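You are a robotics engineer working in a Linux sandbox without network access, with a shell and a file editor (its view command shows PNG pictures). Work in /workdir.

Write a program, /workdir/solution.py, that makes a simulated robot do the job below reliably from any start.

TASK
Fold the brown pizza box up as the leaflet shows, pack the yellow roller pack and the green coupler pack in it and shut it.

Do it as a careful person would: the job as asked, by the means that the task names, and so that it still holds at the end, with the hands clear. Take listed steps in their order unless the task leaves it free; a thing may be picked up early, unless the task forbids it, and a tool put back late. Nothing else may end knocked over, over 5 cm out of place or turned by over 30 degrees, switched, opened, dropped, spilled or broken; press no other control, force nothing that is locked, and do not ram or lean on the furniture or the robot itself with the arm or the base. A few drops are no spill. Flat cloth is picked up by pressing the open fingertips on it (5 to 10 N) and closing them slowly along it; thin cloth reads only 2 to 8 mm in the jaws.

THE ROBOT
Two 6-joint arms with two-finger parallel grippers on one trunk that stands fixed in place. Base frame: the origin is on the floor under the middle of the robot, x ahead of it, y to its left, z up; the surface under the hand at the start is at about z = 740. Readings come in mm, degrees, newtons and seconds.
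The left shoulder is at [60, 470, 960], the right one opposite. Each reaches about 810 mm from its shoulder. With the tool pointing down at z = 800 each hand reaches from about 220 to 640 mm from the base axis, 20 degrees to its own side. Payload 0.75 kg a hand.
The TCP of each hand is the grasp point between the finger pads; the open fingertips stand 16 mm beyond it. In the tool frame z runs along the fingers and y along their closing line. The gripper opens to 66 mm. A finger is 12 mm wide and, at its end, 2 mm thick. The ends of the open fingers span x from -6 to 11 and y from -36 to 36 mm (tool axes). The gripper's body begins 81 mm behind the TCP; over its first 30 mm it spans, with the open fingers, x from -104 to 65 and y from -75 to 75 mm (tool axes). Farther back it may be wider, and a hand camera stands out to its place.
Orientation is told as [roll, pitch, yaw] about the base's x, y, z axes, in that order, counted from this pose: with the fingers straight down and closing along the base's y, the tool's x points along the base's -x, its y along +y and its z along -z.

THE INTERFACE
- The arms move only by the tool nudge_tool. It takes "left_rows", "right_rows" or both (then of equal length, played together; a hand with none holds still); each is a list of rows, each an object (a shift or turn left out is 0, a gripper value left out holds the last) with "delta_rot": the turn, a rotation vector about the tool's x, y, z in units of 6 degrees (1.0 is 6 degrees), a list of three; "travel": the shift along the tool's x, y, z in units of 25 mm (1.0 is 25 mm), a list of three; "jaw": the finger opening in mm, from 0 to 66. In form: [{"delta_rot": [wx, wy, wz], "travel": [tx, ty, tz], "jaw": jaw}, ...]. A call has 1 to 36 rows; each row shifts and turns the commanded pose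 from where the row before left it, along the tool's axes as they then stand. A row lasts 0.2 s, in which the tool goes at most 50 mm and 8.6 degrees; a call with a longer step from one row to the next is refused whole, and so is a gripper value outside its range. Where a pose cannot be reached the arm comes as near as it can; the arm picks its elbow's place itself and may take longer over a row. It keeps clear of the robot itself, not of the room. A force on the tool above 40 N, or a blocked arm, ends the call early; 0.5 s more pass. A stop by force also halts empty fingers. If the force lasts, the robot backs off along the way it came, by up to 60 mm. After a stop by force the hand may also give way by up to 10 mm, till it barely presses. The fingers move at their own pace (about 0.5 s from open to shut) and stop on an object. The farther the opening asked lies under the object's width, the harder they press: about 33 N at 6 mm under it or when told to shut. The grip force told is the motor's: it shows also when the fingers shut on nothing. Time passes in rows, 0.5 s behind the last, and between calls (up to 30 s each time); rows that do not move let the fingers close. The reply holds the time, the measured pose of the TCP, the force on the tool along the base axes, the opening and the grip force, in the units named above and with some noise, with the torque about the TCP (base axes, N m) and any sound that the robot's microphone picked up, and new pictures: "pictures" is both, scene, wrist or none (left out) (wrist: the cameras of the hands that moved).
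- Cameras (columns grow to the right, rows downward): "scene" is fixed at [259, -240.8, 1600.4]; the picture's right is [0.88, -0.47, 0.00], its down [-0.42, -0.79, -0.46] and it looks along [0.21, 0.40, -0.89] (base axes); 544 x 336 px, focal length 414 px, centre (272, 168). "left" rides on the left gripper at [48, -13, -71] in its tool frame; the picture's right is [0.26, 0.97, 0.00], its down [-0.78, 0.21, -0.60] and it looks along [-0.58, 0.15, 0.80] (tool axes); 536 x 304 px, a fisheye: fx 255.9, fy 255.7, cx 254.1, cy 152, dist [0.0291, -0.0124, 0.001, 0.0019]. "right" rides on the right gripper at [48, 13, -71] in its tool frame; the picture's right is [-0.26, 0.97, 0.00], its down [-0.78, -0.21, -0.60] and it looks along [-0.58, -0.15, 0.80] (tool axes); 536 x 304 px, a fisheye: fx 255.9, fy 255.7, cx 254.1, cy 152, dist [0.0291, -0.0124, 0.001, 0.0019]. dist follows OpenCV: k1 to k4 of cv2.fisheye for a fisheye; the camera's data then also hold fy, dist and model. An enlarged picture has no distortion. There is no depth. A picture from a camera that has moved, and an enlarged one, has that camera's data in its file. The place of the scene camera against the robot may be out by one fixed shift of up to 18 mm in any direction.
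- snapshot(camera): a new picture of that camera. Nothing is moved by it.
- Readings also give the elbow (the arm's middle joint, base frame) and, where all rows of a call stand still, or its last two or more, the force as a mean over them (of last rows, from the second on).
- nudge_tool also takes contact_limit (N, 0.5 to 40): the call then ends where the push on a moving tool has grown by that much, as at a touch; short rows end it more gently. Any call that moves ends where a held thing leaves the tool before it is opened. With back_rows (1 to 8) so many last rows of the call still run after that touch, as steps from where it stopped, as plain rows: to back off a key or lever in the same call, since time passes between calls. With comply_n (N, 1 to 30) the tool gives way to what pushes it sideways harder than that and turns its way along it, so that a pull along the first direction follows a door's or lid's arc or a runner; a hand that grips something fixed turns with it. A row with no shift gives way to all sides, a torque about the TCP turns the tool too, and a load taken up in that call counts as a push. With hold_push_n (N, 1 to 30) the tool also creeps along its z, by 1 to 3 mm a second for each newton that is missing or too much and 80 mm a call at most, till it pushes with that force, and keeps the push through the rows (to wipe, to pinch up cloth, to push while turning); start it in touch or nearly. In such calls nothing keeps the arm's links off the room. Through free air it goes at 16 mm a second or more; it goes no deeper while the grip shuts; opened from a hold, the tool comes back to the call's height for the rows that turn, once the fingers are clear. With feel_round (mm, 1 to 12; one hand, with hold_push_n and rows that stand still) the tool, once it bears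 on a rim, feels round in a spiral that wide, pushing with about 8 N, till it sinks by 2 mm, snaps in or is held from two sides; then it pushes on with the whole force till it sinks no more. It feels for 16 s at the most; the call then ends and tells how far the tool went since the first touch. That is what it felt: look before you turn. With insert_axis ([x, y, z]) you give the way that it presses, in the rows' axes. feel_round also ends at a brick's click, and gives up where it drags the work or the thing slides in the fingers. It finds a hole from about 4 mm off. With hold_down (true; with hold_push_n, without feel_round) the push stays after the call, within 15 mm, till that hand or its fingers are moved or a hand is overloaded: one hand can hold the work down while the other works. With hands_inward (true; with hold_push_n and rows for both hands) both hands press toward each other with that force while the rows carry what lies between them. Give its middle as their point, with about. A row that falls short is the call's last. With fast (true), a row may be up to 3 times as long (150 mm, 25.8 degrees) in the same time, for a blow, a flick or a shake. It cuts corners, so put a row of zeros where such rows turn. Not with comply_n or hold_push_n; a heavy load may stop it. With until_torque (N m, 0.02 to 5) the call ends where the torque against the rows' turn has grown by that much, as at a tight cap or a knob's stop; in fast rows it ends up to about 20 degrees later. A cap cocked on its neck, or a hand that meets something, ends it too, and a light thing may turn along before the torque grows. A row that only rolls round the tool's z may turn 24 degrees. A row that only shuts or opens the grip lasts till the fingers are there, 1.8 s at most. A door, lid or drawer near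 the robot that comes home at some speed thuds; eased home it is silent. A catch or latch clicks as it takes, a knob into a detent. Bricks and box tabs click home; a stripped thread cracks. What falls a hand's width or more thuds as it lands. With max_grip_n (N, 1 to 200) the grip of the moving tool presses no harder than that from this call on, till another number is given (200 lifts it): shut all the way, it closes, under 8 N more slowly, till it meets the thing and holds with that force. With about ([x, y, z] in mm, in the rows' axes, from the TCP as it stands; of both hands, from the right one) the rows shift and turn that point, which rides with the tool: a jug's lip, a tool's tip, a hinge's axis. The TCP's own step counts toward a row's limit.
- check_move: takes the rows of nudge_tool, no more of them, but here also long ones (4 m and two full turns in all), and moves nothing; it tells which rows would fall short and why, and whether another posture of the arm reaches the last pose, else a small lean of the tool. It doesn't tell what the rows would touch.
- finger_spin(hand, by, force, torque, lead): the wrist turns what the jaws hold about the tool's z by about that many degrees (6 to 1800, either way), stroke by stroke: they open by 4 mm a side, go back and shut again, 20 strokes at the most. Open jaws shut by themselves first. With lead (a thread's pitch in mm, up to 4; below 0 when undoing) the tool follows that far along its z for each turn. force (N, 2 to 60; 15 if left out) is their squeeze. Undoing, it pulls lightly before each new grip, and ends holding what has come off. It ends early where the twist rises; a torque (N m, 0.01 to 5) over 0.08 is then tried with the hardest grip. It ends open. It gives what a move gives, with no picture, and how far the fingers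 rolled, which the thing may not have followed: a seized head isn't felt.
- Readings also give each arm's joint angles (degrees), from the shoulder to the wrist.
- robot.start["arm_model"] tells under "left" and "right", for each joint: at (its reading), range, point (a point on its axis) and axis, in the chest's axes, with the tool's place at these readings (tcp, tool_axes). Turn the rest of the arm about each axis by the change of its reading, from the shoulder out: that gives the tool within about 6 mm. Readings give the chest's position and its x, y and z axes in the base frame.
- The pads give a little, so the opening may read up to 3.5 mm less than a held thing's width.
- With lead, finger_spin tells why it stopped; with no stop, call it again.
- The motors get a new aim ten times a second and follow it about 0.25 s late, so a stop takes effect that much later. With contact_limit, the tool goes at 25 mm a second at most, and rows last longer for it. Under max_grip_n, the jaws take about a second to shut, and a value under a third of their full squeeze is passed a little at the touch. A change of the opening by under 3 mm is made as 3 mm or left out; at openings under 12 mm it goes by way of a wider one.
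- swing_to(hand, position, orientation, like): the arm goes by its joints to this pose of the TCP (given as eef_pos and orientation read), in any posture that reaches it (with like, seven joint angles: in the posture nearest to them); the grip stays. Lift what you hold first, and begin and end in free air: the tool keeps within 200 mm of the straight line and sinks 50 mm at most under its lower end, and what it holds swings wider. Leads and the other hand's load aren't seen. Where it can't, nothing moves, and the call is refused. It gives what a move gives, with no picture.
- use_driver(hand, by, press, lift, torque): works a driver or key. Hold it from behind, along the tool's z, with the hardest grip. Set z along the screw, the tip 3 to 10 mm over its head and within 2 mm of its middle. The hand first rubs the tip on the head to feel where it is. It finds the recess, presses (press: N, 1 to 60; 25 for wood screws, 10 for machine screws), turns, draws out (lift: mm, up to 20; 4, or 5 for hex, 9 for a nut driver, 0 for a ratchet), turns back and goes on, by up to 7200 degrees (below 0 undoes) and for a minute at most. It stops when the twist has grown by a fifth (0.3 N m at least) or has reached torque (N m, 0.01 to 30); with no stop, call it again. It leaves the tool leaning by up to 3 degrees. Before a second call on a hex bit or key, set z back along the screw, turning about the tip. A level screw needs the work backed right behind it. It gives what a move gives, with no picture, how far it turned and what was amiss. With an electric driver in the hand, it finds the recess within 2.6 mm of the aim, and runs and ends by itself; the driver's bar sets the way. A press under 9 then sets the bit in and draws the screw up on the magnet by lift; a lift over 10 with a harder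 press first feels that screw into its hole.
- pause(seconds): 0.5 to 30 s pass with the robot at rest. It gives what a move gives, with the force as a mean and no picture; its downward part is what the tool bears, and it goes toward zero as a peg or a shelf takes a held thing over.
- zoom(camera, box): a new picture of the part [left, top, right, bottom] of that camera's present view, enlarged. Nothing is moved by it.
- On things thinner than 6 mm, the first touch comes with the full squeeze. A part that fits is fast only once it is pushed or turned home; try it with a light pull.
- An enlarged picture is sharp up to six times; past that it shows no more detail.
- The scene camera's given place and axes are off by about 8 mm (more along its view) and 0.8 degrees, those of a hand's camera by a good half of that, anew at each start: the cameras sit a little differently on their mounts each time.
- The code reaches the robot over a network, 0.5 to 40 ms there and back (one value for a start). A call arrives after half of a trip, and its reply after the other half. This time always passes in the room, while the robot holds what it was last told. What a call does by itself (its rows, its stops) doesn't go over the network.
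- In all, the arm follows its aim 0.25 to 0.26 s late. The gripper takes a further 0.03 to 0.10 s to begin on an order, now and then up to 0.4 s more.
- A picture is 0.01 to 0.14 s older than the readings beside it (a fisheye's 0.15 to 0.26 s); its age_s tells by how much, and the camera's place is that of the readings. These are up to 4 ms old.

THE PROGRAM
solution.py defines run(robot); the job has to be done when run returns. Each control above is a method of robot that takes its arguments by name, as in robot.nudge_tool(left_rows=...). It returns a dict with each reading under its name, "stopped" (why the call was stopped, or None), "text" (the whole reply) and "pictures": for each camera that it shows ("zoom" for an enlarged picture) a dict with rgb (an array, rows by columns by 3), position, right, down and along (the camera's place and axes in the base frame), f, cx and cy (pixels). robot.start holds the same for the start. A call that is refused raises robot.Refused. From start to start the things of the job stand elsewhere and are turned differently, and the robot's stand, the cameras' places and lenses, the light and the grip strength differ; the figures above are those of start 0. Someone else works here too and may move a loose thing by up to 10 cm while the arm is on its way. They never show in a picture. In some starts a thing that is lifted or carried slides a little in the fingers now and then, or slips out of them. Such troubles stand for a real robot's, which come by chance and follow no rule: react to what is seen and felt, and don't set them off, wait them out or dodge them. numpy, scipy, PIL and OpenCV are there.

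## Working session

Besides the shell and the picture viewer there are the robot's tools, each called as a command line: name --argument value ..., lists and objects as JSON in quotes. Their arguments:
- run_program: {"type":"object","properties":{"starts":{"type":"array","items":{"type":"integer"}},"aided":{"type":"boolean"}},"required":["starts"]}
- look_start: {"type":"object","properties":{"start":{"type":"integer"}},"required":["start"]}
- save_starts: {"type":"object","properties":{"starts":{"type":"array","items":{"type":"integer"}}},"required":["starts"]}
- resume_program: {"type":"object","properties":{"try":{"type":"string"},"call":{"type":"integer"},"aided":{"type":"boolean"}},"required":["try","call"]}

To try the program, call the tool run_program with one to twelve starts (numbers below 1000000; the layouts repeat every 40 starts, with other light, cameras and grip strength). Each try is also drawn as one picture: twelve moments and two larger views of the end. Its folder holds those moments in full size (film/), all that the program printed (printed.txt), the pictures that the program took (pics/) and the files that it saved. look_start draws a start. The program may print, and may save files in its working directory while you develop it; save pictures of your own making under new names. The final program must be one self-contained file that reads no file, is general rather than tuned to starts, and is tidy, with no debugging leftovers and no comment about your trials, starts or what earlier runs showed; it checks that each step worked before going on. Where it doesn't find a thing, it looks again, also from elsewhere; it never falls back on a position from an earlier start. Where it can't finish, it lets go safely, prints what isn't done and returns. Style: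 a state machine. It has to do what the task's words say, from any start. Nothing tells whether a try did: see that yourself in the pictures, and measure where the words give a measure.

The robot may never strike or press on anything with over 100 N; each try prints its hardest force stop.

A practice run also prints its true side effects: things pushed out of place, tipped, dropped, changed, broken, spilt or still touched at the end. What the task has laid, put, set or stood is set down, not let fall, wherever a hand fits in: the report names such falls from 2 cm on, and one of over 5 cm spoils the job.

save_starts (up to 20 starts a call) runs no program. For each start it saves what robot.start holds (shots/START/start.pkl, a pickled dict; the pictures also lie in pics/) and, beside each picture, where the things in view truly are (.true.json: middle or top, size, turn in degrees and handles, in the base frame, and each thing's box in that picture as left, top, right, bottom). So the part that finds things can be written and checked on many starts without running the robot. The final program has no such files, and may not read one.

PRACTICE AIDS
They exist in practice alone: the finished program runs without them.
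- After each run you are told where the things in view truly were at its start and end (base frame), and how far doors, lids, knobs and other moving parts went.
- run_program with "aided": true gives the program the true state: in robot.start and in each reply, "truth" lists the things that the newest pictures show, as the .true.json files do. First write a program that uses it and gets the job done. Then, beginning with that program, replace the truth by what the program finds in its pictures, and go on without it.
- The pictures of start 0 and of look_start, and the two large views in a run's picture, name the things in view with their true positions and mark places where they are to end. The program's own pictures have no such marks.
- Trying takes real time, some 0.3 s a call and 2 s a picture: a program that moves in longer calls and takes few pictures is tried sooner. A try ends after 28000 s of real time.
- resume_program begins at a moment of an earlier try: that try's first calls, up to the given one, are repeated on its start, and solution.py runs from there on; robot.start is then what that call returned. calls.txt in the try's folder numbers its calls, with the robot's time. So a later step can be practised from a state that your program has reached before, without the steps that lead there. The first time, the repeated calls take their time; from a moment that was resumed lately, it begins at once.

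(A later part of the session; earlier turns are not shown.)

```bash
cd /workdir && for s in 1 33 22 12 14 7 3 9; do echo "--- $s"; awk '/== .* raise_lid/{f=1} /== .* (bend_wing|press_wing|bend_flap)/{f=0} f' runs/091_start$s/log.txt | cut -c1-230 | head -24; done
```

```text
--- 1
== 436 raise_lid t 726 789
plan 18.1 [402.  90.   0.] left Lift back,lid,flap tip[  6 308   5] z[  0  -1 -10] y[-2 10 -1] crowd 0.0 hold  tip[  0 -72  60] z[ 0  5 -9] y[10  0  0]
shift left Carry FW tip[ 92 -30  30] z[  0  -3 -10] y[10  0  0] [321.6  90.1   0.6] -> [402.  90.   0.]
  439 look [321.5  90.4   0.7] err [ 1.3 -0.2 -0.2] fit 272 
     442 gripped l e [1 0 0] g 1.8 F 10
     444 shifted l e [1 0 1] g 1.8 F 11
  452 look [403.9  89.4   0.8] err [ 1.1 -0.9 -0.2] fit 489 
plan 4.6 [403.9  89.4   0.8] left Lift back,lid,flap tip[  6 308   5] z[  0  -1 -10] y[-2 10 -1] crowd 0.0 hold  tip[  0 -72  60] z[ 0  5 -9] y[10  0  0]
  455 look [404.3  89.4   0.8] err [ 1.7 -1.  -0.2] fit 304 
     458 pressed r e [ 1 -4  0] g 65.9 F 19 2.1 F [ 1.1  1.5 18.8] K [-1.8 -5.  11.3] sag [-5.  -5.8 11. ]
  460 look [405.  101.1  -0.8] err [ 2.4 10.9 -1.9] fit 98 
     465 down l e [0 1 0] g 65.9 F 21 2.8 held [-0.  -0.7 -0.3] 0.1
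     467 rock l e [  0 -12   1] g 65.9 F 13 held [-0.4  3.4 -0.1] -0.0
     469 up l e [ 2 -6  2] g 65.9 F 10 held [-0.2  3.8  0.1] -0.3
  500 look [402.   86.6   0.5] err [ 0.7 -2.2 -0.5] fit 451 back=1±0.4 lid=18±0.6 flap=2±0.7 | back=2? lid=17? flap=1
== 500 raise_lid t 843 923
plan 4.2 [402.   86.6   0.5] left Lift back,lid,flap tip[  0 298  65] z[ 0 -3 -9] y[ 0  9 -3] crowd 0.0 hold  tip[  0 -72  60] z[ 0  5 -9] y[10  0  0]
  503 look [402.6  87.    0.7] err [ 1.2 -1.6 -0.3] fit 267 back=1±0.3 lid=18±0.3
     508 pressed r e [ 1 -6 -1] g 65.9 F 18 1.4 F [-1.1 -2.5 18.1] K [ 1.8  0.4 10.3] sag [-4.9 -5.6 11. ]
  510 look [403.1  88.6   0.6] err [ 1.7  0.2 -0.4] fit 197 back=1±0.4 lid=18±0.4
  542 look [401.5  86.6   0.3] err [ 0.8 -1.7 -0.7] fit 453 back=0±0.4 lid=21±0.5 flap=2±0.6 | back=2? lid=20? flap=1
== 542 raise_lid t 922 1016
plan 5.6 [401.5  86.6   0.3] left Lift back,lid,flap tip[  0 295  74] z[-3 -3 -9] y[ 0  9 -3] crowd 0.0 hold  tip[  0 -72  60] z[ 0  5 -9] y[10  0  0]
  545 look [402.   86.8   0.4] err [ 1.2 -1.4 -0.2] fit 265 back=0±0.3 lid=21±0.3
--- 33
== 476 raise_lid t 807 859
plan 11.0 [353.7  60.7  -0.5] left Lift back,lid,flap tip[  6 308   5] z[  0  -1 -10] y[-2 10 -1] crowd 0.0 hold  tip[  0 -72  60] z[ 0  5 -9] y[10  0  0]
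  479 look [352.8  60.9  -0.7] err [-1.8  2.5  0.3] fit 232 
     483 pressed r e [ 0 -2  0] g 65.9 F 19 1.6 F [ 1.5  2.1 18.9] K [ 1.   1.5 12.5] sag [-3.2 -3.9 11.2]
  485 look [354.   65.1  -0.8] err [-0.6  6.5  0.2] fit 190 
     490 down l e [ 0 -1  0] g 65.9 F 17 1.7 held [-0.2 -0.5 -0.1] 0.3
     492 rock l e [ 1 -5  1] g 65.9 F 16 held [-0.1  1.9 -0.1] 0.1
     494 up l e [3 0 2] g 65.9 F 12 held [ 0.1  1.7 -0. ] -0.3
  525 look [352.4  57.5  -0.1] err [-0.9  2.1  0.8] fit 380 back=5±0.5 lid=19±0.7 flap=2±0.8 | back=6? lid=19? flap=1
== 525 raise_lid t 898 964
plan 4.2 [352.4  57.5  -0.1] left Lift back,lid,flap tip[  0 291  87] z[ 0 -3 -9] y[ 0  9 -3] crowd 0.0 hold  tip[  0 -72  60] z[ 0  5 -9] y[10  0  0]
  528 look [351.8  58.   -0.2] err [-1.4  2.6  0.6] fit 179 back=5±0.4 lid=19±0.4
     531 pressed r e [ 1 -1  0] g 65.9 F 19 1.6 F [ 1.8  2.2 18.3] K [ 2.9  3.3 10.8] sag [-3.2 -3.8 11.2]
  533 look [352.   60.9  -0.3] err [-1.2  5.7  0.4] fit 135 back=5±0.6 lid=19±0.8
  565 look [350.4  54.6   0.4] err [-1.   2.   0.7] fit 344 back=5±0.4 lid=22±0.6 flap=1±0.8 | back=6? lid=22? flap=1
== 565 raise_lid t 975 1050
plan 4.7 [350.4  54.6   0.4] left Lift back,lid,flap tip[  0 287  95] z[-3 -3 -9] y[ 0  9 -3] crowd 0.0 hold  tip[  0 -72  60] z[ 0  5 -9] y[10  0  0]
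  568 look [350.5  55.1   0.4] err [-0.9  2.5  0.8] fit 166 back=5±0.4 lid=22±0.5
     573 pressed r e [ 0 -1  0] g 65.9 F 19 1.7 F [ 0.7  1.4 18.7] K [ 0.1  0.4 12.5] sag [-3.1 -3.8 11.2]
  575 look [351.4  57.4   0.5] err [0.2 4.8 0.7] fit 123 back=5±0.4 lid=22±0.7
  608 look [348.7  52.7   0.9] err [-1.   2.1  0.6] fit 330 back=4±0.5 lid=24±0.7 flap=-0±0.8 | back=6? lid=23? flap=1
== 608 raise_lid t 1050 1129
plan 8.6 [348.7  52.7   0.9] left Lift back,lid,flap tip[-35 286  97] z[ 0 -3 -9] y[ 0  9 -3] crowd 0.0 hold  tip[  0 -72  60] z[ 0  5 -9] y[10  0  0]
  611 look [348.7  53.3   0.8] err [-0.9  2.7  0.5] fit 154 back=4±0.4 lid=24±0.5
--- 22
== 626 raise_lid t 1048 1173
plan 14.2 [343.4  73.5  -8. ] left Lift back,lid,flap tip[  6 308   5] z[  0  -1 -10] y[-2 10 -1] crowd 0.0 hold  tip[  0 -72  60] z[ 0  5 -9] y[10  0  0]
  629 look [344.3  73.5  -7.9] err [-1.1  0.1  0.1] fit 366 
     634 pressed r e [ 1 -2  0] g 66.0 F 20 1.1 F [ 0.1  0.6 19.6] K [-0.6 -0.2 13.1] sag [-2.7 -3.8 11.2]
  636 look [344.6  70.7  -8.6] err [-0.8 -2.3 -0.4] fit 200 
     640 down l e [ 0 -1  0] g 65.8 F 18 2.0 held [-0.2 -2.3 -2.4] 2.2
     642 rock l e [1 4 1] g 66.0 F 19 held [-0.1 -0.8 -2.5] 1.6
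     644 up l e [1 0 1] g 66.0 F 13 held [ 0.2 -0.3 -2.2] 1.2
  672 look [344.   73.   -8.2] err [-1.6 -1.3 -0.1] fit 398 back=10±0.3 lid=20±0.4 flap=2±0.5 | back=12 lid=19 flap=1
== 672 raise_lid t 1134 1272
plan 13.1 [344.   73.   -8.2] left Lift back,lid,flap tip[  0 281 110] z[ 0 -3 -9] y[ 0  9 -3] crowd 0.0 hold  tip[  0 -72  60] z[ 0  5 -9] y[10  0  0]
  675 look [344.3  73.7  -8.1] err [-1.3 -0.5  0. ] fit 227 back=10±0.3 lid=20±0.3
     680 pressed r e [ 1 -3 -1] g 66.0 F 19 -0.1 F [ 4.9  5.1 18. ] K [ 0.3 -1.5 11.6] sag [-2.7 -3.8 11.3]
  682 look [344.3  73.7  -8.1] err [-1.3 -0.5  0. ] fit 201 back=10±0.3 lid=20±0.3
  710 look [344.2  74.4  -8.1] err [-1.5 -1.2  0. ] fit 385 back=10±0.3 lid=19±0.4 flap=2±0.5 | back=11 lid=19 flap=1
== 710 raise_lid t 1198 1341
plan 13.4 [344.2  74.4  -8.1] left Lift back,lid,flap tip[  0 282 109] z[-3 -3 -9] y[ 0  9 -3] crowd 0.0 hold  tip[  0 -72  60] z[ 0  5 -9] y[10  0  0]
  713 look [344.4  75.   -8. ] err [-1.2 -0.6 -0. ] fit 236 back=10±0.3 lid=19±0.3
     718 pressed r e [ 0 -2 -1] g 66.0 F 17 1.0 F [ 1.3  2.7 16.8] K [ 0.4 -1.7 10.1] sag [-2.7 -3.8 11.2]
  720 look [344.6  74.7  -8.2] err [-1.  -0.7 -0.2] fit 166 back=10±0.3 lid=19±0.4
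  749 look [344.1  74.1  -8.4] err [-1.6 -0.9 -0.3] fit 402 back=12±0.3 lid=21±0.4 flap=2±0.4 | back=13 lid=20 flap=1
== 749 raise_lid t 1269 1412
plan 14.0 [344.1  74.1  -8.4] left Lift back,lid,flap tip[  0 277 118] z[ 3 -3 -9] y[ 0  9 -3] crowd 0.0 hold  tip[  0 -72  60] z[ 0  5 -9] y[10  0  0]
  752 look [344.4  74.4  -8.2] err [-1.2 -0.6 -0.1] fit 247 back=12±0.3 lid=21±0.3
--- 12
== 423 raise_lid t 719 764
plan 9.8 [370.8  14.6  -7. ] left Lift back,lid,flap tip[  6 308   5] z[  0  -1 -10] y[-2 10 -1] crowd 0.0 hold  tip[  0 -74  62] z[ 0  8 -6] y[10  0  0]
  427 look [372.6  14.7  -6.9] err [ 1.6 -1.1  0.2] fit 282 
     432 pressed r e [0 0 0] g 65.9 F 20 1.7 F [-0.4  1.5 19.8] K [ 1.1  2.1 19.1] sag [-1.1 -0.9 11.9]
  434 look [373.   15.   -6.9] err [ 2.  -1.   0.1] fit 267 
     438 down l e [-2  2  0] g 65.9 F 24 1.1 held [ 0.2 -0.2 -0.2] -0.1
     440 rock l e [1 2 0] g 65.9 F 22 held [ 0.5  0.8 -0.3] -0.2
     442 up l e [ 3  0 -2] g 65.9 F 13 held [ 0.6  0.8 -0.3] -0.1
  474 look [369.2   4.6  -7.5] err [ 0.3 -3.3  0.1] fit 407 back=8±0.6 lid=25±0.9 flap=2±1.2 | back=10? lid=24? flap=1
== 474 raise_lid t 815 873
plan 9.7 [369.2   4.6  -7.5] left Lift back,lid,flap tip[  0 275 117] z[ 0 -3 -9] y[ 0  9 -3] crowd 0.0 hold  tip[  0 -74  62] z[ 0  8 -6] y[10  0  0]
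  478 look [370.2   6.2  -7.5] err [ 1.4 -1.8 -0. ] fit 186 back=8±0.6 lid=25±0.9
     483 pressed r e [ 0 -1  0] g 65.9 F 19 1.2 F [-1.6  0.2 19. ] K [ 1.7  3.1 14.3] sag [-0.8 -0.7 11.9]
  485 look [370.7   7.   -7.4] err [ 1.9 -0.8 -0.1] fit 172 back=8±0.8 lid=25±1.0
  517 look [369.2   4.3  -7.4] err [ 0.4 -3.  -0.1] fit 389 back=8±0.5 lid=30±0.7 flap=1±1.2 | back=10? lid=27? flap=1
== 517 raise_lid t 892 960
plan 9.6 [369.2   4.3  -7.4] left Lift back,lid,flap tip[  0 268 127] z[ 0 -3 -9] y[ 0  9 -3] crowd 0.0 hold  tip[  0 -74  62] z[ 0  8 -6] y[10  0  0]
  521 look [370.3   6.2  -7.3] err [ 1.5 -1.  -0. ] fit 201 back=8±0.4 lid=30±0.5
     526 pressed r e [2 0 0] g 65.9 F 18 1.2 F [ 3.4  4.1 17.7] K [3.9 9.  7.6] sag [-0.9 -0.7 11.9]
  528 look [370.5   6.3  -7.2] err [ 1.7 -0.9  0. ] fit 205 back=8±0.5 lid=30±0.6
  560 look [368.5   4.   -7.6] err [ 0.5 -2.9 -0. ] fit 399 back=8±0.5 lid=26±0.8 flap=3±1.2 | back=10? lid=26? flap=1
== 560 raise_lid t 968 1046
plan 13.0 [368.5   4.   -7.6] left Lift back,lid,flap tip[  0 273 122] z[ 3 -3 -9] y[ 0  9 -3] crowd 0.0 hold  tip[  0 -74  62] z[ 0  8 -6] y[10  0  0]
  564 look [369.3   5.7  -7.5] err [ 1.3 -1.3  0.1] fit 184 back=8±0.6 lid=26±0.7
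--- 14
== 494 raise_lid t 823 875
plan 17.8 [402.  72.   0.] left Lift back,lid,flap tip[  6 308   5] z[  0  -1 -10] y[-2 10 -1] crowd 0.0 hold  tip[  0 -72  60] z[ 0  5 -9] y[10  0  0]
shift left Carry FW tip[ 92 -30  30] z[  0  -3 -10] y[10  0  0] [329.2  75.7   0.6] -> [402.  72.   0.]
  497 look [328.7  76.    0.5] err [ 1.9  2.2 -0.2] fit 184 
     500 gripped l e [ 2 -3  0] g 1.7 F 4
     501 shifted l e [-1  1  1] g 1.7 F 8
  509 look [401.2  73.7   0.4] err [2.2 1.4 0.4] fit 396 
plan 4.5 [401.2  73.7   0.4] left Lift back,lid,flap tip[  6 308   5] z[  0  -1 -10] y[-2 10 -1] crowd 0.0 hold  tip[  0 -72  60] z[ 0  5 -9] y[10  0  0]
  512 look [401.3  73.5   0.4] err [2.1 1.1 0.2] fit 259 
     517 pressed r e [ 3  0 -1] g 65.7 F 20 2.1 F [ 2.9  4.9 19.4] K [ 0.6  0.3 10.8] sag [-4.8 -5.1 11. ]
  519 look [400.9  74.8   0.1] err [ 1.7  2.4 -0.1] fit 225 
     524 down l e [-1  0  0] g 65.3 F 17 0.2 held [-0.2 -0.7  0. ] 0.2
     526 rock l e [0 1 1] g 66.0 F 22 held [-0.5  1.8  0.3] 0.1
     528 up l e [ 1  0 -1] g 66.0 F 12 held [-0.4  1.8  0.4] -0.1
  558 look [400.7  71.2  -0. ] err [ 1.7  0.4 -0. ] fit 322 back=40±0.6 lid=17±0.8 flap=0±1.6 | back=42? lid=15 flap=2
== 704 raise_lid t 1206 1311
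plan 4.1 [366.6 129.9  -0.1] left Lift back,lid,flap tip[  0 308  20] z[  0  -2 -10] y[ 0 10 -2] crowd 0.0 hold  tip[  0 -72  60] z[ 0  5 -9] y[10  0  0]
  707 look [366.7 130.6  -0.1] err [ 1.9  1.6 -0.1] fit 232 
     712 pressed r e [ 0 -4 -1] g 65.7 F 18 1.4 F [-3.7 -4.5 17.3] K [ 0.3 -0.9 12.5] sag [-4.8 -6.7 10.9]
  714 look [365.4 133.   -0.7] err [ 0.6  4.  -0.7] fit 184 
  747 look [366.9 128.7  -0.4] err [ 1.9 -0.3 -0.4] fit 325 back=42±0.7 lid=17±0.9 flap=-9±1.5 | back=43? lid=16 flap=1
--- 7
== 518 raise_lid t 861 934
plan 22.4 [354.  72.   0.] left Lift back,lid,flap tip[  6 308   5] z[  0  -1 -10] y[-2 10 -1] crowd 0.0 hold  tip[  0 -72  60] z[ 0  5 -9] y[10  0  0]
shift left Carry FW tip[ 92 -30  30] z[  0  -3 -10] y[10  0  0] [329.   78.3   0.5] -> [354.  72.   0.]
  521 look [329.4  78.7   0.5] err [ 2.2 -0.9  0.3] fit 235 
     524 gripped l e [ 1  0 -1] g 1.8 F 4
     526 shifted l e [-1  2  0] g 1.8 F 14
  534 look [354.2  72.9   0.2] err [ 2.2 -0.8  0.2] fit 432 
plan 11.3 [354.2  72.9   0.2] left Lift back,lid,flap tip[  6 308   5] z[  0  -1 -10] y[-2 10 -1] crowd 0.0 hold  tip[  0 -72  60] z[ 0  5 -9] y[10  0  0]
  537 look [354.4  72.9   0.2] err [ 2.6 -0.9  0.2] fit 302 
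     542 pressed r e [-1 -3  0] g 65.9 F 17 -0.5 F [ 0.7  0.7 17. ] K [ 2.9  3.9 10.3] sag [-3.5 -4.2 11.1]
  544 look [354.6  73.    0.3] err [ 2.8 -1.   0.3] fit 285 
     549 down l e [ 0 -1  0] g 65.8 F 13 0.2 held [-0.2 -0.6 -0.2] 0.5
     551 rock l e [2 3 0] g 65.9 F 20 held [0.7 1.2 0.1] -0.9
     553 up l e [3 0 2] g 65.9 F 12 held [0.7 1.5 0.3] -1.1
  582 look [354.7  71.7   0.3] err [ 2.6 -1.6  0.4] fit 315 back=43±0.4 lid=15±0.6 flap=-2±1.0 | back=43 lid=15 flap=2
== 726 raise_lid t 1261 1384
plan 4.6 [354.6  70.1  -0.2] left Lift back,lid,flap tip[  0 309  10] z[-3 -1 -9] y[ 0 10 -1] crowd 0.0 hold  tip[  0 -72  60] z[ 0  5 -9] y[10  0  0]
  729 look [354.7  70.6  -0.2] err [ 2.9 -1.6 -0. ] fit 264 
     732 pressed r e [ 0 -3  0] g 65.9 F 20 -0.3 F [-1.7 -2.6 19.7] K [ 0.3 -0.4 13. ] sag [-3.4 -4.1 11.1]
  734 look [354.9  70.5  -0.9] err [ 3.1 -1.1 -0.7] fit 168 
  765 look [354.4  69.9  -0.2] err [ 2.  -1.7  0.2] fit 287 back=43±0.5 lid=17±0.7 flap=-3±0.9 | back=44 lid=16 flap=1
--- 3
== 406 raise_lid t 684 726
plan 17.0 [402.  36.   0.] left Lift back,lid,flap tip[  6 308   5] z[  0  -1 -10] y[-2 10 -1] crowd 0.0 hold  tip[  0 -72  60] z[ 0  5 -9] y[10  0  0]
shift left Carry FW tip[ 92 -30  30] z[ 0 -6 -8] y[-10   0   0] [364.9  75.4  -7.5] -> [402.  36.   0.]
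  409 look [365.   75.3  -7.5] err [5.2 2.3 0.4] fit 256 
     412 gripped l e [ 0 -1  0] g 2.0 F 12
     413 shifted l e [0 0 0] g 2.0 F 15
  421 look [402.3  36.3   0.2] err [5.1 2.5 0.3] fit 380 
plan 4.1 [402.3  36.3   0.2] left Lift back,lid,flap tip[  6 308   5] z[  0  -1 -10] y[-2 10 -1] crowd 0.0 hold  tip[  0 -72  60] z[ 0  5 -9] y[10  0  0]
  424 look [403.   36.4   0.2] err [5.8 2.4 0.2] fit 279 
     428 pressed r e [ 2 -3  0] g 66.0 F 18 1.8 F [ 2.   2.2 17.9] K [ 1.7  0.3 10.7] sag [-4.2 -3.9 11.1]
  430 look [403.2  41.4  -0.4] err [ 6.   7.2 -0.4] fit 146 
     435 down l e [-1 -1  0] g 66.0 F 13 -0.1 held [-0.2 -0.4  0.1] 0.3
     437 rock l e [ 1 -3  1] g 66.0 F 18 held [-0.4  2.5 -0.1] -0.0
     439 up l e [3 0 1] g 66.0 F 11 held [-0.6  2.4  0.1] -0.3
  470 look [400.6  33.5   0.2] err [4.8 1.6 0.2] fit 397 back=35±0.5 lid=26±0.6 flap=1±1.1 | back=38? lid=23? flap=2
== 629 raise_lid t 1097 1206
plan 11.7 [388.7   0.4   0.3] left Lift back,lid,flap tip[-35 309   7] z[  0  -1 -10] y[ 0 10 -1] crowd 0.0 hold  tip[  0 -72  60] z[ 0  5 -9] y[10  0  0]
  632 look [389.2   0.6   0.3] err [5.4 1.8 0.3] fit 240 
     637 pressed r e [ 2 -3 -1] g 66.0 F 17 1.4 F [-0.9  0.4 17.1] K [-2.2 -3.1 10.1] sag [-3.4 -2.9 11.3]
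  639 look [389.    1.4   0.2] err [5.2 2.6 0.2] fit 210 
  673 look [388.4   0.5   0.4] err [5.7 1.9 0.1] fit 368 back=39±0.6 lid=15±0.8 flap=-3±1.3 | back=42? lid=12? flap=1?
--- 9
== 470 raise_lid t 764 833
plan 8.3 [355.8  55.6   0.7] left Lift back,lid,flap tip[  6 308   5] z[  0  -1 -10] y[-2 10 -1] crowd 0.0 hold  tip[  0 -72  60] z[ 0  5 -9] y[10  0  0]
  473 look [355.6  55.7   0.8] err [ 5.2 -3.3 -0.4] fit 255 
     478 pressed r e [ 2 -2  0] g 65.9 F 19 1.9 F [-1.6  0.4 18.5] K [ 0.3 -1.  11.3] sag [-3.3 -3.7 11.2]
  480 look [355.9  56.4   0.8] err [ 5.5 -2.6 -0.3] fit 251 
     484 down l e [-1  0  0] g 65.9 F 23 1.7 held [ 0.1 -0.3 -0.1] 0.1
     486 rock l e [2 0 0] g 65.9 F 21 held [-0.3  1.2 -0.2] 0.0
     488 up l e [2 0 0] g 65.9 F 13 held [-0.2  1.4 -0.1] -0.1
  519 look [354.5  53.6   1. ] err [ 4.9 -4.6 -1. ] fit 360 back=40±0.6 lid=18±0.8 flap=-0±1.2 | back=43? lid=15? flap=2
== 650 raise_lid t 1081 1218
plan 5.0 [349.4  44.6   1.1] left Lift back,lid,flap tip[  0 309  12] z[-3 -1 -9] y[ 0 10 -1] crowd 0.0 hold  tip[  0 -72  60] z[ 0  5 -9] y[10  0  0]
  653 look [349.9  45.4   1.1] err [ 5.1 -4.4 -0.3] fit 217 
     658 pressed r e [2 0 0] g 65.9 F 18 1.8 F [ 0.   0.3 17.6] K [ 5.   4.3 11.8] sag [-3.1 -3.5 11.2]
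  660 look [349.5  54.7   0.3] err [ 4.7  5.1 -1.2] fit 145 
  693 look [348.3  43.3   1.3] err [ 5.2 -4.5 -0.7] fit 347 back=40±0.6 lid=17±0.9 flap=-2±1.5 | back=43? lid=14? flap=1
== 726 raise_lid t 1208 1350
plan 5.7 [349.6  40.6  -0.2] left Lift back,lid,flap tip[  0 263 137] z[ 0 -3 -9] y[ 0  9 -3] crowd 0.0 hold  tip[  0 -72  60] z[ 0  5 -9] y[10  0  0]
  729 look [350.2  41.8  -0.2] err [ 5.6 -3.8 -0.5] fit 192 back=14±0.5 lid=26±0.5
     734 pressed r e [ 0 -2 -1] g 65.9 F 15 1.7 F [ 3.9  5.4 13.4] K [1.  2.5 6.2] sag [-2.9 -3.3 11.3]
  736 look [350.2  41.7  -0.2] err [ 5.6 -3.9 -0.5] fit 185 back=14±0.5 lid=26±0.5
  767 look [349.   39.7  -0.3] err [ 4.5 -5.1 -0.3] fit 343 back=25±0.5 lid=29±0.7 flap=-1±1.5 | back=28? lid=25? flap=1
```

```bash
cd /workdir && cat src/c_card.py && sed -n 1,270p src/f_moves.py
```

```text
# ---------------------------------------------------------------- the blank

CARD = 3.0
SIDE, FRONT, EAR, WING, LID, FLAP = 91.5, 81.6, 78.15, 86.9, 134.7, 288.0     # creases, from the floor's middle
TOP, INNER, INNER_EDGE = 134.6, 141.3, 193.0
WALL, EAR_LENGTH, WING_WIDTH, FLAP_LENGTH = 53.4, 60.3, 45.4, 45.6
CREASE_MOMENT = 220.0       # N mm, about what a long crease takes once it yields
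SIDES = (("far", 1), ("near", -1))


def mirrored(half):
    return half + [(-x, y) for x, y in reversed(half)]


def blank():
    """name: (parent, the crease's outward direction, its distance, the outline as it lies flat)."""
    panels = {
        "floor": (None, None, 0, mirrored([(SIDE, -FRONT), (SIDE, FRONT)])),
        "front": ("floor", -Y, FRONT, mirrored([(92.7, -FRONT), (92.7, -TOP)])),
        "top": ("front", -Y, TOP, mirrored([(89.2, -TOP), (88.9, -INNER)])),
        "inner": ("top", -Y, INNER, mirrored([(88.9, -INNER), (86.1, -193), (68, -193), (66, -195.9),
                                              (34.5, -195.9), (32.5, -193)])),
        "back": ("floor", Y, FRONT, mirrored([(92.7, FRONT), (92.7, LID)])),
        "lid": ("back", Y, LID, mirrored([(87.4, LID), (87.4, FLAP)])),
        "flap": ("lid", Y, FLAP, mirrored([(82.7, FLAP), (70.7, 333.6)])),
    }
    wall = [(SIDE, -EAR), (144.9, -EAR), (144.9, EAR), (SIDE, EAR)]
    ear = [(94.7, EAR), (142.9, EAR), (143, 118.3), (132.9, 138.5), (94.7, 138.5)]
    wing = [(WING, 141.1), (96.3, 143.3), (105.7, 149.6), (114.9, 159.8), (123.7, 173.7), (132.4, 191),
            (132.3, 264.4), (WING, 282.2)]
    for side, s in SIDES:
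        panels[side + " wall"] = ("floor", s * X, SIDE, [(s * x, y) for x, y in wall])
        panels[side + " wing"] = ("lid", s * X, WING, [(s * x, y) for x, y in wing])
        for end, e in (("front", -1), ("back", 1)):
            panels[f"{side} {end} ear"] = (side + " wall", e * Y, EAR, [(s * x, e * y) for x, y in ear])
    return panels


PANELS = blank()
CREASES = list(PANELS)[1:]
OUTLINES = [np.array(panel[3], np.float32) for panel in PANELS.values()]


def rim_samples():
    """Points along the panels' outlines: the panel's number, the point and the outward direction."""
    owners, points, outward = [], [], []
    for number, outline in enumerate(OUTLINES):
        sense = np.sign(cv2.contourArea(outline, oriented=True))
        for a, b in zip(outline, np.roll(outline, -1, axis=0)):
            length = np.linalg.norm(b - a)
            count = int((length - 2) / 6)
            for k in range(count):
                owners.append(number)
                points.append([*(a + unit(b - a) * (2 + (k + 0.5) / count * (length - 4))), 0])
                outward.append(sense * np.cross([*unit(b - a), 0], Z))
    return np.array(owners), np.array(points), np.array(outward)


def fine_outline(outline):
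    """An outline with corners every 20 mm, so that it stays true in a fisheye."""
    pairs = zip(outline, np.roll(outline, -1, axis=0))
    points = np.vstack([np.linspace(a, b, int(np.linalg.norm(b - a) / 20) + 1, endpoint=False) for a, b in pairs])
    return np.c_[points, np.zeros(len(points))]


def panel_mask(outline):
    """A panel drawn at two pixels a millimetre, with the origin at pixel (400, 400)."""
    return cv2.fillPoly(np.zeros((1100, 800), np.uint8), [np.round(outline * 2 + 400).astype(np.int32)], 1) > 0


def face_samples(number):
    """Points all over a panel, its rim included."""
    grid = np.mgrid[-144:145:9, -198:340:9, 0:1].reshape(3, -1).T
    inside = PANEL_MASKS[number][grid[:, 1] * 2 + 400, grid[:, 0] * 2 + 400]
    return np.vstack([grid[inside], RIM_POINT[RIM_OWNER == number], FINE_OUTLINES[number]])


RIM_OWNER, RIM_POINT, RIM_OUTWARD = rim_samples()
FINE_OUTLINES = [fine_outline(outline) for outline in OUTLINES]
PANEL_MASKS = [panel_mask(outline) for outline in OUTLINES]
FACES = {name: face_samples(number) for number, name in enumerate(PANELS)}
FACE_OWNER = np.repeat(list(FACES), [len(face) for face in FACES.values()])


class Box:
    """Where the blank lies and how far each crease is folded."""

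    NAMES = ["x", "y", "yaw"] + CREASES

    def __init__(self, values=None):
        self.values = np.zeros(len(self.NAMES)) if values is None else np.array(values, float)
        self.place = self.values[:3]

    def __getitem__(self, name):
        return self.values[self.NAMES.index(name)]

    def placed(self, x, y, yaw):
        return Box([x, y, yaw, *self.values[3:]])

    def folded(self, angles):
        return Box([angles.get(name, value) for name, value in zip(self.NAMES, self.values)])

    def frame(self):
        return frame_at(*self.place)

    def slope(self):
        """How far the lid is turned from lying open."""
        return self["back"] + self["lid"]

    def distance(self, other):
        """How far the floor's corners are from those of another box, at the most."""
        corners = FINE_OUTLINES[0]
        return np.linalg.norm(apply(self.frame(), corners) - apply(other.frame(), corners), axis=1).max()

    @cached_property
    def local(self):
        """For each panel, the pose in the box frame that takes its flat outline to the middle of its thickness."""
        poses = {"floor": shift(z=CARD / 2)}
        for name, angle in zip(CREASES, self.values[3:]):
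            parent, outward, distance, _ = PANELS[name]
            fold = turn((outward[1], -outward[0], 0), angle)
            fold[:3, 3] = distance * (outward - fold[:3, :3] @ outward)
            poses[name] = poses[parent] @ fold
        return poses

    @cached_property
    def cloud(self):
        """Points all over the card, in the box frame."""
        return np.vstack([apply(self.local[name], face) for name, face in FACES.items()])

    @cached_property
    def skeleton(self):
        """Points along the panels' outlines, in the box frame."""
        return np.vstack([apply(pose, outline) for pose, outline in zip(self.local.values(), FINE_OUTLINES)])

    def panels(self):
        return self.frame() @ np.array(list(self.local.values()))

    def outlines(self):
        return [apply(pose, outline) for pose, outline in zip(self.panels(), FINE_OUTLINES)]

    def rim(self, eye):
        """The rim samples on the faces that are turned toward an eye, and their outward directions."""
        poses = self.panels()
        facing = np.sign(np.einsum("ij,ij->i", eye - poses[:, :3, 3], poses[:, :3, 2]))
        local = RIM_POINT + np.outer(facing[RIM_OWNER], Z * CARD / 2)
        turns = poses[RIM_OWNER, :3, :3]
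        return (np.einsum("nij,nj->ni", turns, local) + poses[RIM_OWNER, :3, 3],
                np.einsum("nij,nj->ni", turns, RIM_OUTWARD))

    def first_hit(self, eye, points):
        """How far behind each point the ray from an eye first meets another panel than the point's own."""
        length = np.linalg.norm(points - eye, axis=1)
        nearest = np.full(len(points), np.inf)
        for number, (pose, mask) in enumerate(zip(self.panels(), PANEL_MASKS)):
            start = apply(invert(pose), eye)
            rays = (points - eye) @ pose[:3, :3]
            share = (np.sign(start[2]) * CARD / 2 - start[2]) / (rays[:, 2] + 1e-9)
            cell = np.clip((start[:2] + share[:, None] * rays[:, :2]) * 2 + 400.5, 0, [799, 1099]).astype(int)
            hit = mask[cell[:, 1], cell[:, 0]] & (share > 0) & (RIM_OWNER != number)
            nearest[hit] = np.minimum(nearest[hit], (share[hit] - 1) * length[hit])
        return nearest


# ---------------------------------------------------------------- the packs

class Pack:
    """A pack's place (x, y, yaw and the height of its underside); its frame has x along its length."""

    SIZES = {"yellow roller pack": (70.0, 46.0, 17.0), "green coupler pack": (62.0, 50.0, 16.0)}
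    BERTHS = {"yellow roller pack": (-33.0, 8.0), "green coupler pack": (31.0, 8.0)}      # in the box frame

    def __init__(self, name, place):
        self.name, self.place = name, np.array(place, float)
        self.length, self.width, self.height = self.SIZES[name]

    def frame(self):
        return frame_at(*self.place)

    def corners(self):
        return apply(self.frame(), block((-0.5, 0.5), (-0.5, 0.5), (0, 1)) * self.SIZES[self.name])

    def outlines(self):
        return [self.corners()[face] for face in ([1, 3, 7, 5], [0, 1, 3, 2], [4, 5, 7, 6], [0, 1, 5, 4], [2, 3, 7, 6])]

    def lies_in(self, box):
        """Whether the pack is on the box's floor, clear of where the lid's wings and flap come down."""
        x, y, z = apply(invert(box.frame()), self.corners()).T
        return abs(x).max() < 78 and y.min() > -60 and y.max() < 80 and z.max() < 44


# ---------------------------------------------------------------- the hand's shape

def faces(corners):
    return np.unique(ConvexHull(corners).equations.round(4), axis=0)


FINGER = np.vstack([block((-1.6, 10), (0, 2), (TIP_Z,)), block((-27, 27), (6.5, 30), (-59,)),
                    block((-27, 27), (8, 42), (-81,))])
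BODY = [block((-28, 28), (-52, 52), (-81, -130)), block((-104, -28), (-24, 24), (-95, -135)),
        block((28, 65), (-30, 30), (-60, -100)), block((-40, 40), (-35, 35), (-130, -240))]
FINGER_FACES, BODY_FACES = faces(FINGER), [faces(part) for part in BODY]
BODY_POINTS = np.unique([(a + b) / 2 for part in BODY for a, b in product(part, part) if (a != b).sum() < 2], axis=0)


def outside(planes, points):
    """About how far points are from a convex solid."""
    return (points @ planes[:, :3].T + planes[:, 3]).max(axis=-1)


def from_fingers(points, gap):
    return outside(FINGER_FACES, np.stack([points[..., 0], abs(points[..., 1]) - gap / 2, points[..., 2]], axis=-1))


def from_body(points):
    return np.min([outside(planes, points) for planes in BODY_FACES], axis=0)


def hand_points(gap):
    finger = np.vstack([FINGER, (FINGER[:4] + FINGER[4:8]) / 2]) + Y * gap / 2
    return np.vstack([BODY_POINTS, finger, finger * [1, -1, 1]])


def standing(point, attitude, y=0.0):
    """The tool pose in which the lower corner of tip(y) is at the height of a point, and its middle over it."""
    return tool_at(np.asarray(point) + Z * TIP_HALF * abs(attitude[2, 0]), attitude, y)


def touching(box, panel, spot, attitude, gap, y):
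    """The tool pose in which the finger at y just touches a panel's outer face, with its end over a spot."""
    pose = box.local[panel]
    normal = -pose[:3, 2]
    across = abs(normal @ attitude[:3, 0]) * TIP_HALF + CARD / 2
    start = tool_at(apply(pose, spot) + across * normal, attitude, y)
    face = apply(invert(start) @ pose, FACES[panel] - Z * CARD / 2)
    backs = np.arange(0.0, 45, 1.5)
    points = face - backs[:, None, None] * (normal @ attitude[:3, :3])
    inside = (from_fingers(points, gap) < 0) & (points[..., 1] * y >= 0)
    back = backs[inside.any(axis=1)].max(initial=-1.0) + 1.0
    return shift(*back * normal) @ start, back


# ---------------------------------------------------------------- moves, in the box frame

FRONT_CHAIN, BACK_CHAIN = ("front", "top", "inner"), ("back", "lid", "flap")


def springs_to(angle):
    """Where a crease stays after it has been held at an angle for a while."""
    return max(0.0, 0.63 * angle - 5.5)


def shapes(box, creases, stations, size):
    """The box at small steps along stations, each a row of angles for some creases."""
    rows = [np.array(stations[0], float)]
    for station in stations[1:]:
        start = rows[-1]
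        count = int(np.ceil(abs(station - start).sum() / size))
        rows += [start + (station - start) * (k + 1) / count for k in range(count)]
    return [box.folded(dict(zip(creases, row))) for row in rows]


def rising(box, creases, stations, size):
    """The box at small steps from its present shape along stations, with no crease opened on the way."""
    present = [box[name] for name in creases]
    return shapes(box, creases, [present] + [np.maximum(present, station) for station in stations], size)


class Move:
    """One way for a hand to do something: keys of (tool pose, opening, shape of the box), the first in free air."""

    touches = ()        # the panels that the fingers may touch
    creases = ()        # the creases that the move is to fold
    footing = ()        # points that have to be over the table
    pushes = None       # a point and a direction, where the move pushes the blank along the table
    rocking = ()        # poses between the second key and the third
    later = ()          # moves that the same hand goes on with
    lowest = -99.0      # how low the hand has to keep clear of the room
    peak = -1           # the key at which the move turns back
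    cost = 0.0

    def __init__(self, keys):
        self.keys = keys
        self.peak %= len(keys)

    @cached_property
    def checks(self):
        rocked = [(pose, *self.keys[1][1:]) for pose in self.rocking[2:4]]
        return self.keys[:2] + rocked + self.keys[self.peak:1:-max(1, self.peak // 6)][::-1]

    @cached_property
    def poses(self):
        poses = [pose for pose, _, _ in self.keys]
        return np.array(poses[:2] + list(self.rocking) + poses[2:6] + poses[6:-1:2] + poses[-1:])

    @cached_property
    def points(self):
        """Where the hand and the card that it moves get to."""
        start = self.keys[0][2].skeleton
        cards = [box.skeleton[np.linalg.norm(box.skeleton - start, axis=1) > 12] for _, _, box in self.checks]
        points = np.vstack([apply(pose, hand_points(gap)) for pose, gap, _ in self.checks] + cards)
        return points[points[:, 2] > self.lowest]

    @cached_property
    def crowding(self):
        """A cost for coming near the table, or near card that is not to be touched."""
        least = min(apply(pose, BODY_POINTS)[:, 2].min() for pose, _, _ in self.checks) - 6
        for pose, gap, box in self.checks:
            raised = box.cloud[:, 2] > 6
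            points = apply(invert(pose), box.cloud[raised])
            others = points[~np.isin(FACE_OWNER[raised], self.touches)]
            least = min(least, from_body(points).min(initial=99) - 2, from_fingers(others, gap).min(initial=99))
        return 2 * max(0.0, 13 - least) if least > 3 else np.inf

    def resembles(self, other):
        return self.touches == other.touches and np.linalg.norm(untwist(invert(self.keys[1][0]) @ other.keys[1][0])) < 12

    def outcome(self, box):
        """The shape that a box is expected to keep after the move."""
        return box.folded({name: max(box[name], springs_to(self.keys[self.peak][2][name])) for name in self.creases})

    def outcomes(self, box):
        """All shapes that a box may well keep after the move."""
        return [self.outcome(box)]


class Prop(Move):
    """Both open fingertips pressed on the floor or on the finished front wall, to hold the blank or to slide it."""

    def __init__(self, box, spot, heading, lean):
        self.spot = np.array(spot, float)
        attitude = turn(Z, heading) @ turn(Y, lean) @ DOWN
        self.footing = [self.spot + s * attitude[:3, 1] * OPEN / 2 for s in (-1, 1)]
        self.push, self.cost = 20.0, abs(lean) / 12
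        super().__init__([(standing(self.spot + height * Z, attitude), OPEN, box) for height in (70, 1)])

    @classmethod
    def on_floor(cls, box):
        """Props on the floor, and at a higher cost on the flat panels next to it."""
        low = -(INNER_EDGE if max(abs(box[name]) for name in FRONT_CHAIN) < 3 else FRONT)
        high = FLAP if max(abs(box["back"]), abs(box["lid"])) < 3 else FRONT
        choices = product((-40, 0, 40), (-150, -108, -55, -25, 25, 55, 85, 120), range(0, 360, 30), (0, 18, -18, 32, -32))
        props = [cls(box, (x, y, CARD), heading, lean) for x, y, heading, lean in choices if low < y < high]
        for prop in props:
            prop.cost += max(0.0, min(abs(y) for _, y, _ in prop.footing) - FRONT + 20) / 3
        return [prop for prop in props if all(abs(x) < SIDE - 12 and low + 8 < y < high - 8 for x, y, _ in prop.footing)]

    @classmethod
    def on_wall(cls, box, roll, flip):
        prop = cls(box, (0, -77.5 + TIP_HALF * cos(roll) * np.sign(roll), 56.5), 90 * flip, -flip * roll)
        prop.touches, prop.push = (*FRONT_CHAIN, "far front ear", "near front ear"), 13.0
        prop.cost = 2 + max(0, roll - 30) / 4
        return prop

    @classmethod
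    def all(cls, box):
        return cls.on_floor(box) + [cls.on_wall(box, *choice) for choice in product((20, 30, 40, 50), (-1, 1))]


class Pluck(Move):
    """The jaws pinch up the cloth where it is caught on the card, and pull it up and over the rest of it."""

    lowest = 60.0
    GAP = 44.0

    def __init__(self, box, spot, heading, lean, pull):
        attitude, away = turn(Z, heading) @ turn(Y, lean) @ DOWN, apply(turn(Z, pull), X)
        self.pushes, self.cost = (spot, away), abs(lean) / 6 + 12 * abs(away @ attitude[:3, 1])
        keys = [(standing(spot + height * Z, attitude), self.GAP, box) for height in (70, 1)]
        for length in range(0, 81, 8):
            keys.append((standing(spot + length * away + min(42, 18 + length) * Z, attitude), 0.0, box))
        self.laying = standing(spot + 28 * away + 14 * Z, attitude)
        self.forces, self.onward = [0 * Z] * len(keys), [away] * len(keys)
        super().__init__(keys)

    @classmethod
    def all(cls, box, snag):
        """Pinches across the strip of cloth that leads from the first point of a snag toward the second."""
        end, further = apply(invert(box.frame()), np.c_[snag, (TABLE + 2,) * 2])
        along = unit(further - end)
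        heading = np.arctan2(along[1], along[0]) / RAD
        return [cls(box, end + 12 * along, heading + flip, lean, heading + aside)
                for flip, lean, aside in product((0, 180), (0, -15, 15), range(-45, 46, 15))]


class Lift(Move):
    """The outer pad takes a lying panel by its edge and raises it, with the chain of panels that it ends.

    With one corner of the fingertip pressed against the edge, the finger rocks over onto its other corner.
    That lifts the edge by a few millimetres, enough for the second corner to turn in under it.
    """

    ROLL, YAW = -8.0, 10.0

    def __init__(self, chain, edge, depth, roll, way, along, rock, flip, keep=1.0):
        outward = PANELS[chain[-1]][1]
        axis = np.cross(outward, Z)
        self.flip, self.touches, self.creases = flip, chain, chain

        def attitude(lean, yaw, roll=self.ROLL):
            heading = np.arctan2(-outward[0], outward[1]) / RAD + 90 * (1 - flip)
            return turn(Z, yaw) @ turn(axis, roll) @ turn(outward, lean) @ turn(Z, heading) @ DOWN

        def under_edge(box):
            """The fingertip's place, the last panel's slope, the tool's roll and the way that the edge goes."""
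            slope = sum(box[name] for name in chain)
            corner = apply(box.local[chain[-1]], edge * outward + along * abs(axis) - Z * CARD / 2)
            rolled = np.interp(max(slope, 0.6 * corner[2]), (10, 35), (self.ROLL, roll))
            pad = max(slope, 85 + rolled)
            under = np.interp(slope, (0, 77), (4, depth)) if self.lying else max(depth, 14)
            point = corner - under * (cos(pad) * outward + sin(pad) * Z)
            point[2] = max(point[2], 0 if self.lying else 2)
            return point, slope, rolled, unit(np.cross(axis, corner - PANELS[chain[0]][2] * outward))

        self.lying = apply(way[0].local[chain[-1]], edge * outward)[2] < 13
        start, _, rolled, _ = under_edge(way[0])
        self.outward, self.pushes = outward, (start, outward)
        yaw = self.YAW * np.sign(rock)
        if self.lying:
            start[2] = 0
            self.footing = [start - 2 * outward, start + 14 * outward]
            down = standing(start + 7 * outward, attitude(0, yaw), flip * OPEN / 2)
            self.rocking = [standing(start + height * Z, attitude(*turns), flip * OPEN / 2) for height, *turns in
                            ((0, 0, yaw), (0, rock / 2, yaw), (0, rock, yaw), (0, rock, -yaw / 2), (6, rock, -yaw / 2))]
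        else:
            down = standing(start + 12 * outward, attitude(keep * rock, 0, rolled), flip * OPEN / 2)
        keys = [(shift(*10 * outward + 60 * Z) @ down, OPEN, way[0]), (down, OPEN, way[0])]
        self.forces, self.onward = [0 * Z, 0 * Z], [Z, Z]
        for box in way:
            point, slope, rolled, onward = under_edge(box)
            if self.lying and point[2] < 7:
                continue
            gap = np.interp(slope, (25, 75), (OPEN, 30))
            early = np.interp(point[2], (10, 35), (1, 0)) if self.lying and slope < 90 else 0.0
            turned = attitude(rock * (keep + early * (1 - keep)), -early * yaw / 2, rolled)
            keys.append((standing(point, turned, flip * gap / 2), gap, box))
            needed = CREASE_MOMENT / (edge - PANELS[chain[0]][2]) * min(1.0, box[chain[0]] / 14)
            hugging = max(np.interp(point[2], (8, 20, 45), (9, 4, 0)) * (slope < 90), np.interp(slope, (20, 55), (5, 0)))
            self.forces.append(needed * onward + hugging * np.cross(axis, onward))
            self.onward.append(onward)
        super().__init__(keys)

    def outcome(self, box):
        """The ears of a side wall meet the flat card on the way, and are bent outward."""
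        ears = [name for name in CREASES if PANELS[name][0] == self.creases[-1] and name.endswith("ear")]
        return super().outcome(box).folded(dict.fromkeys(ears, -35))

    @classmethod
    def wall(cls, box, name, angle):
        way = rising(box, [name], [[angle]], 6)
        return [cls([name], SIDE + WALL, 12, -8, way, *choice) for choice in product((-55, -20, 20, 55), (-28, 28), (-1, 1))]

    @classmethod
    def front(cls, box):
        way = rising(box, FRONT_CHAIN, [(14, 12, 11), (30, 17, 13), (95, 17, 13)], 6)
        return [cls(FRONT_CHAIN, INNER_EDGE, 4, -25, way, *choice)
                for choice in product((-15, 15), (-28, 28), (-1, 1), (0, 0.4))]

    @classmethod
```

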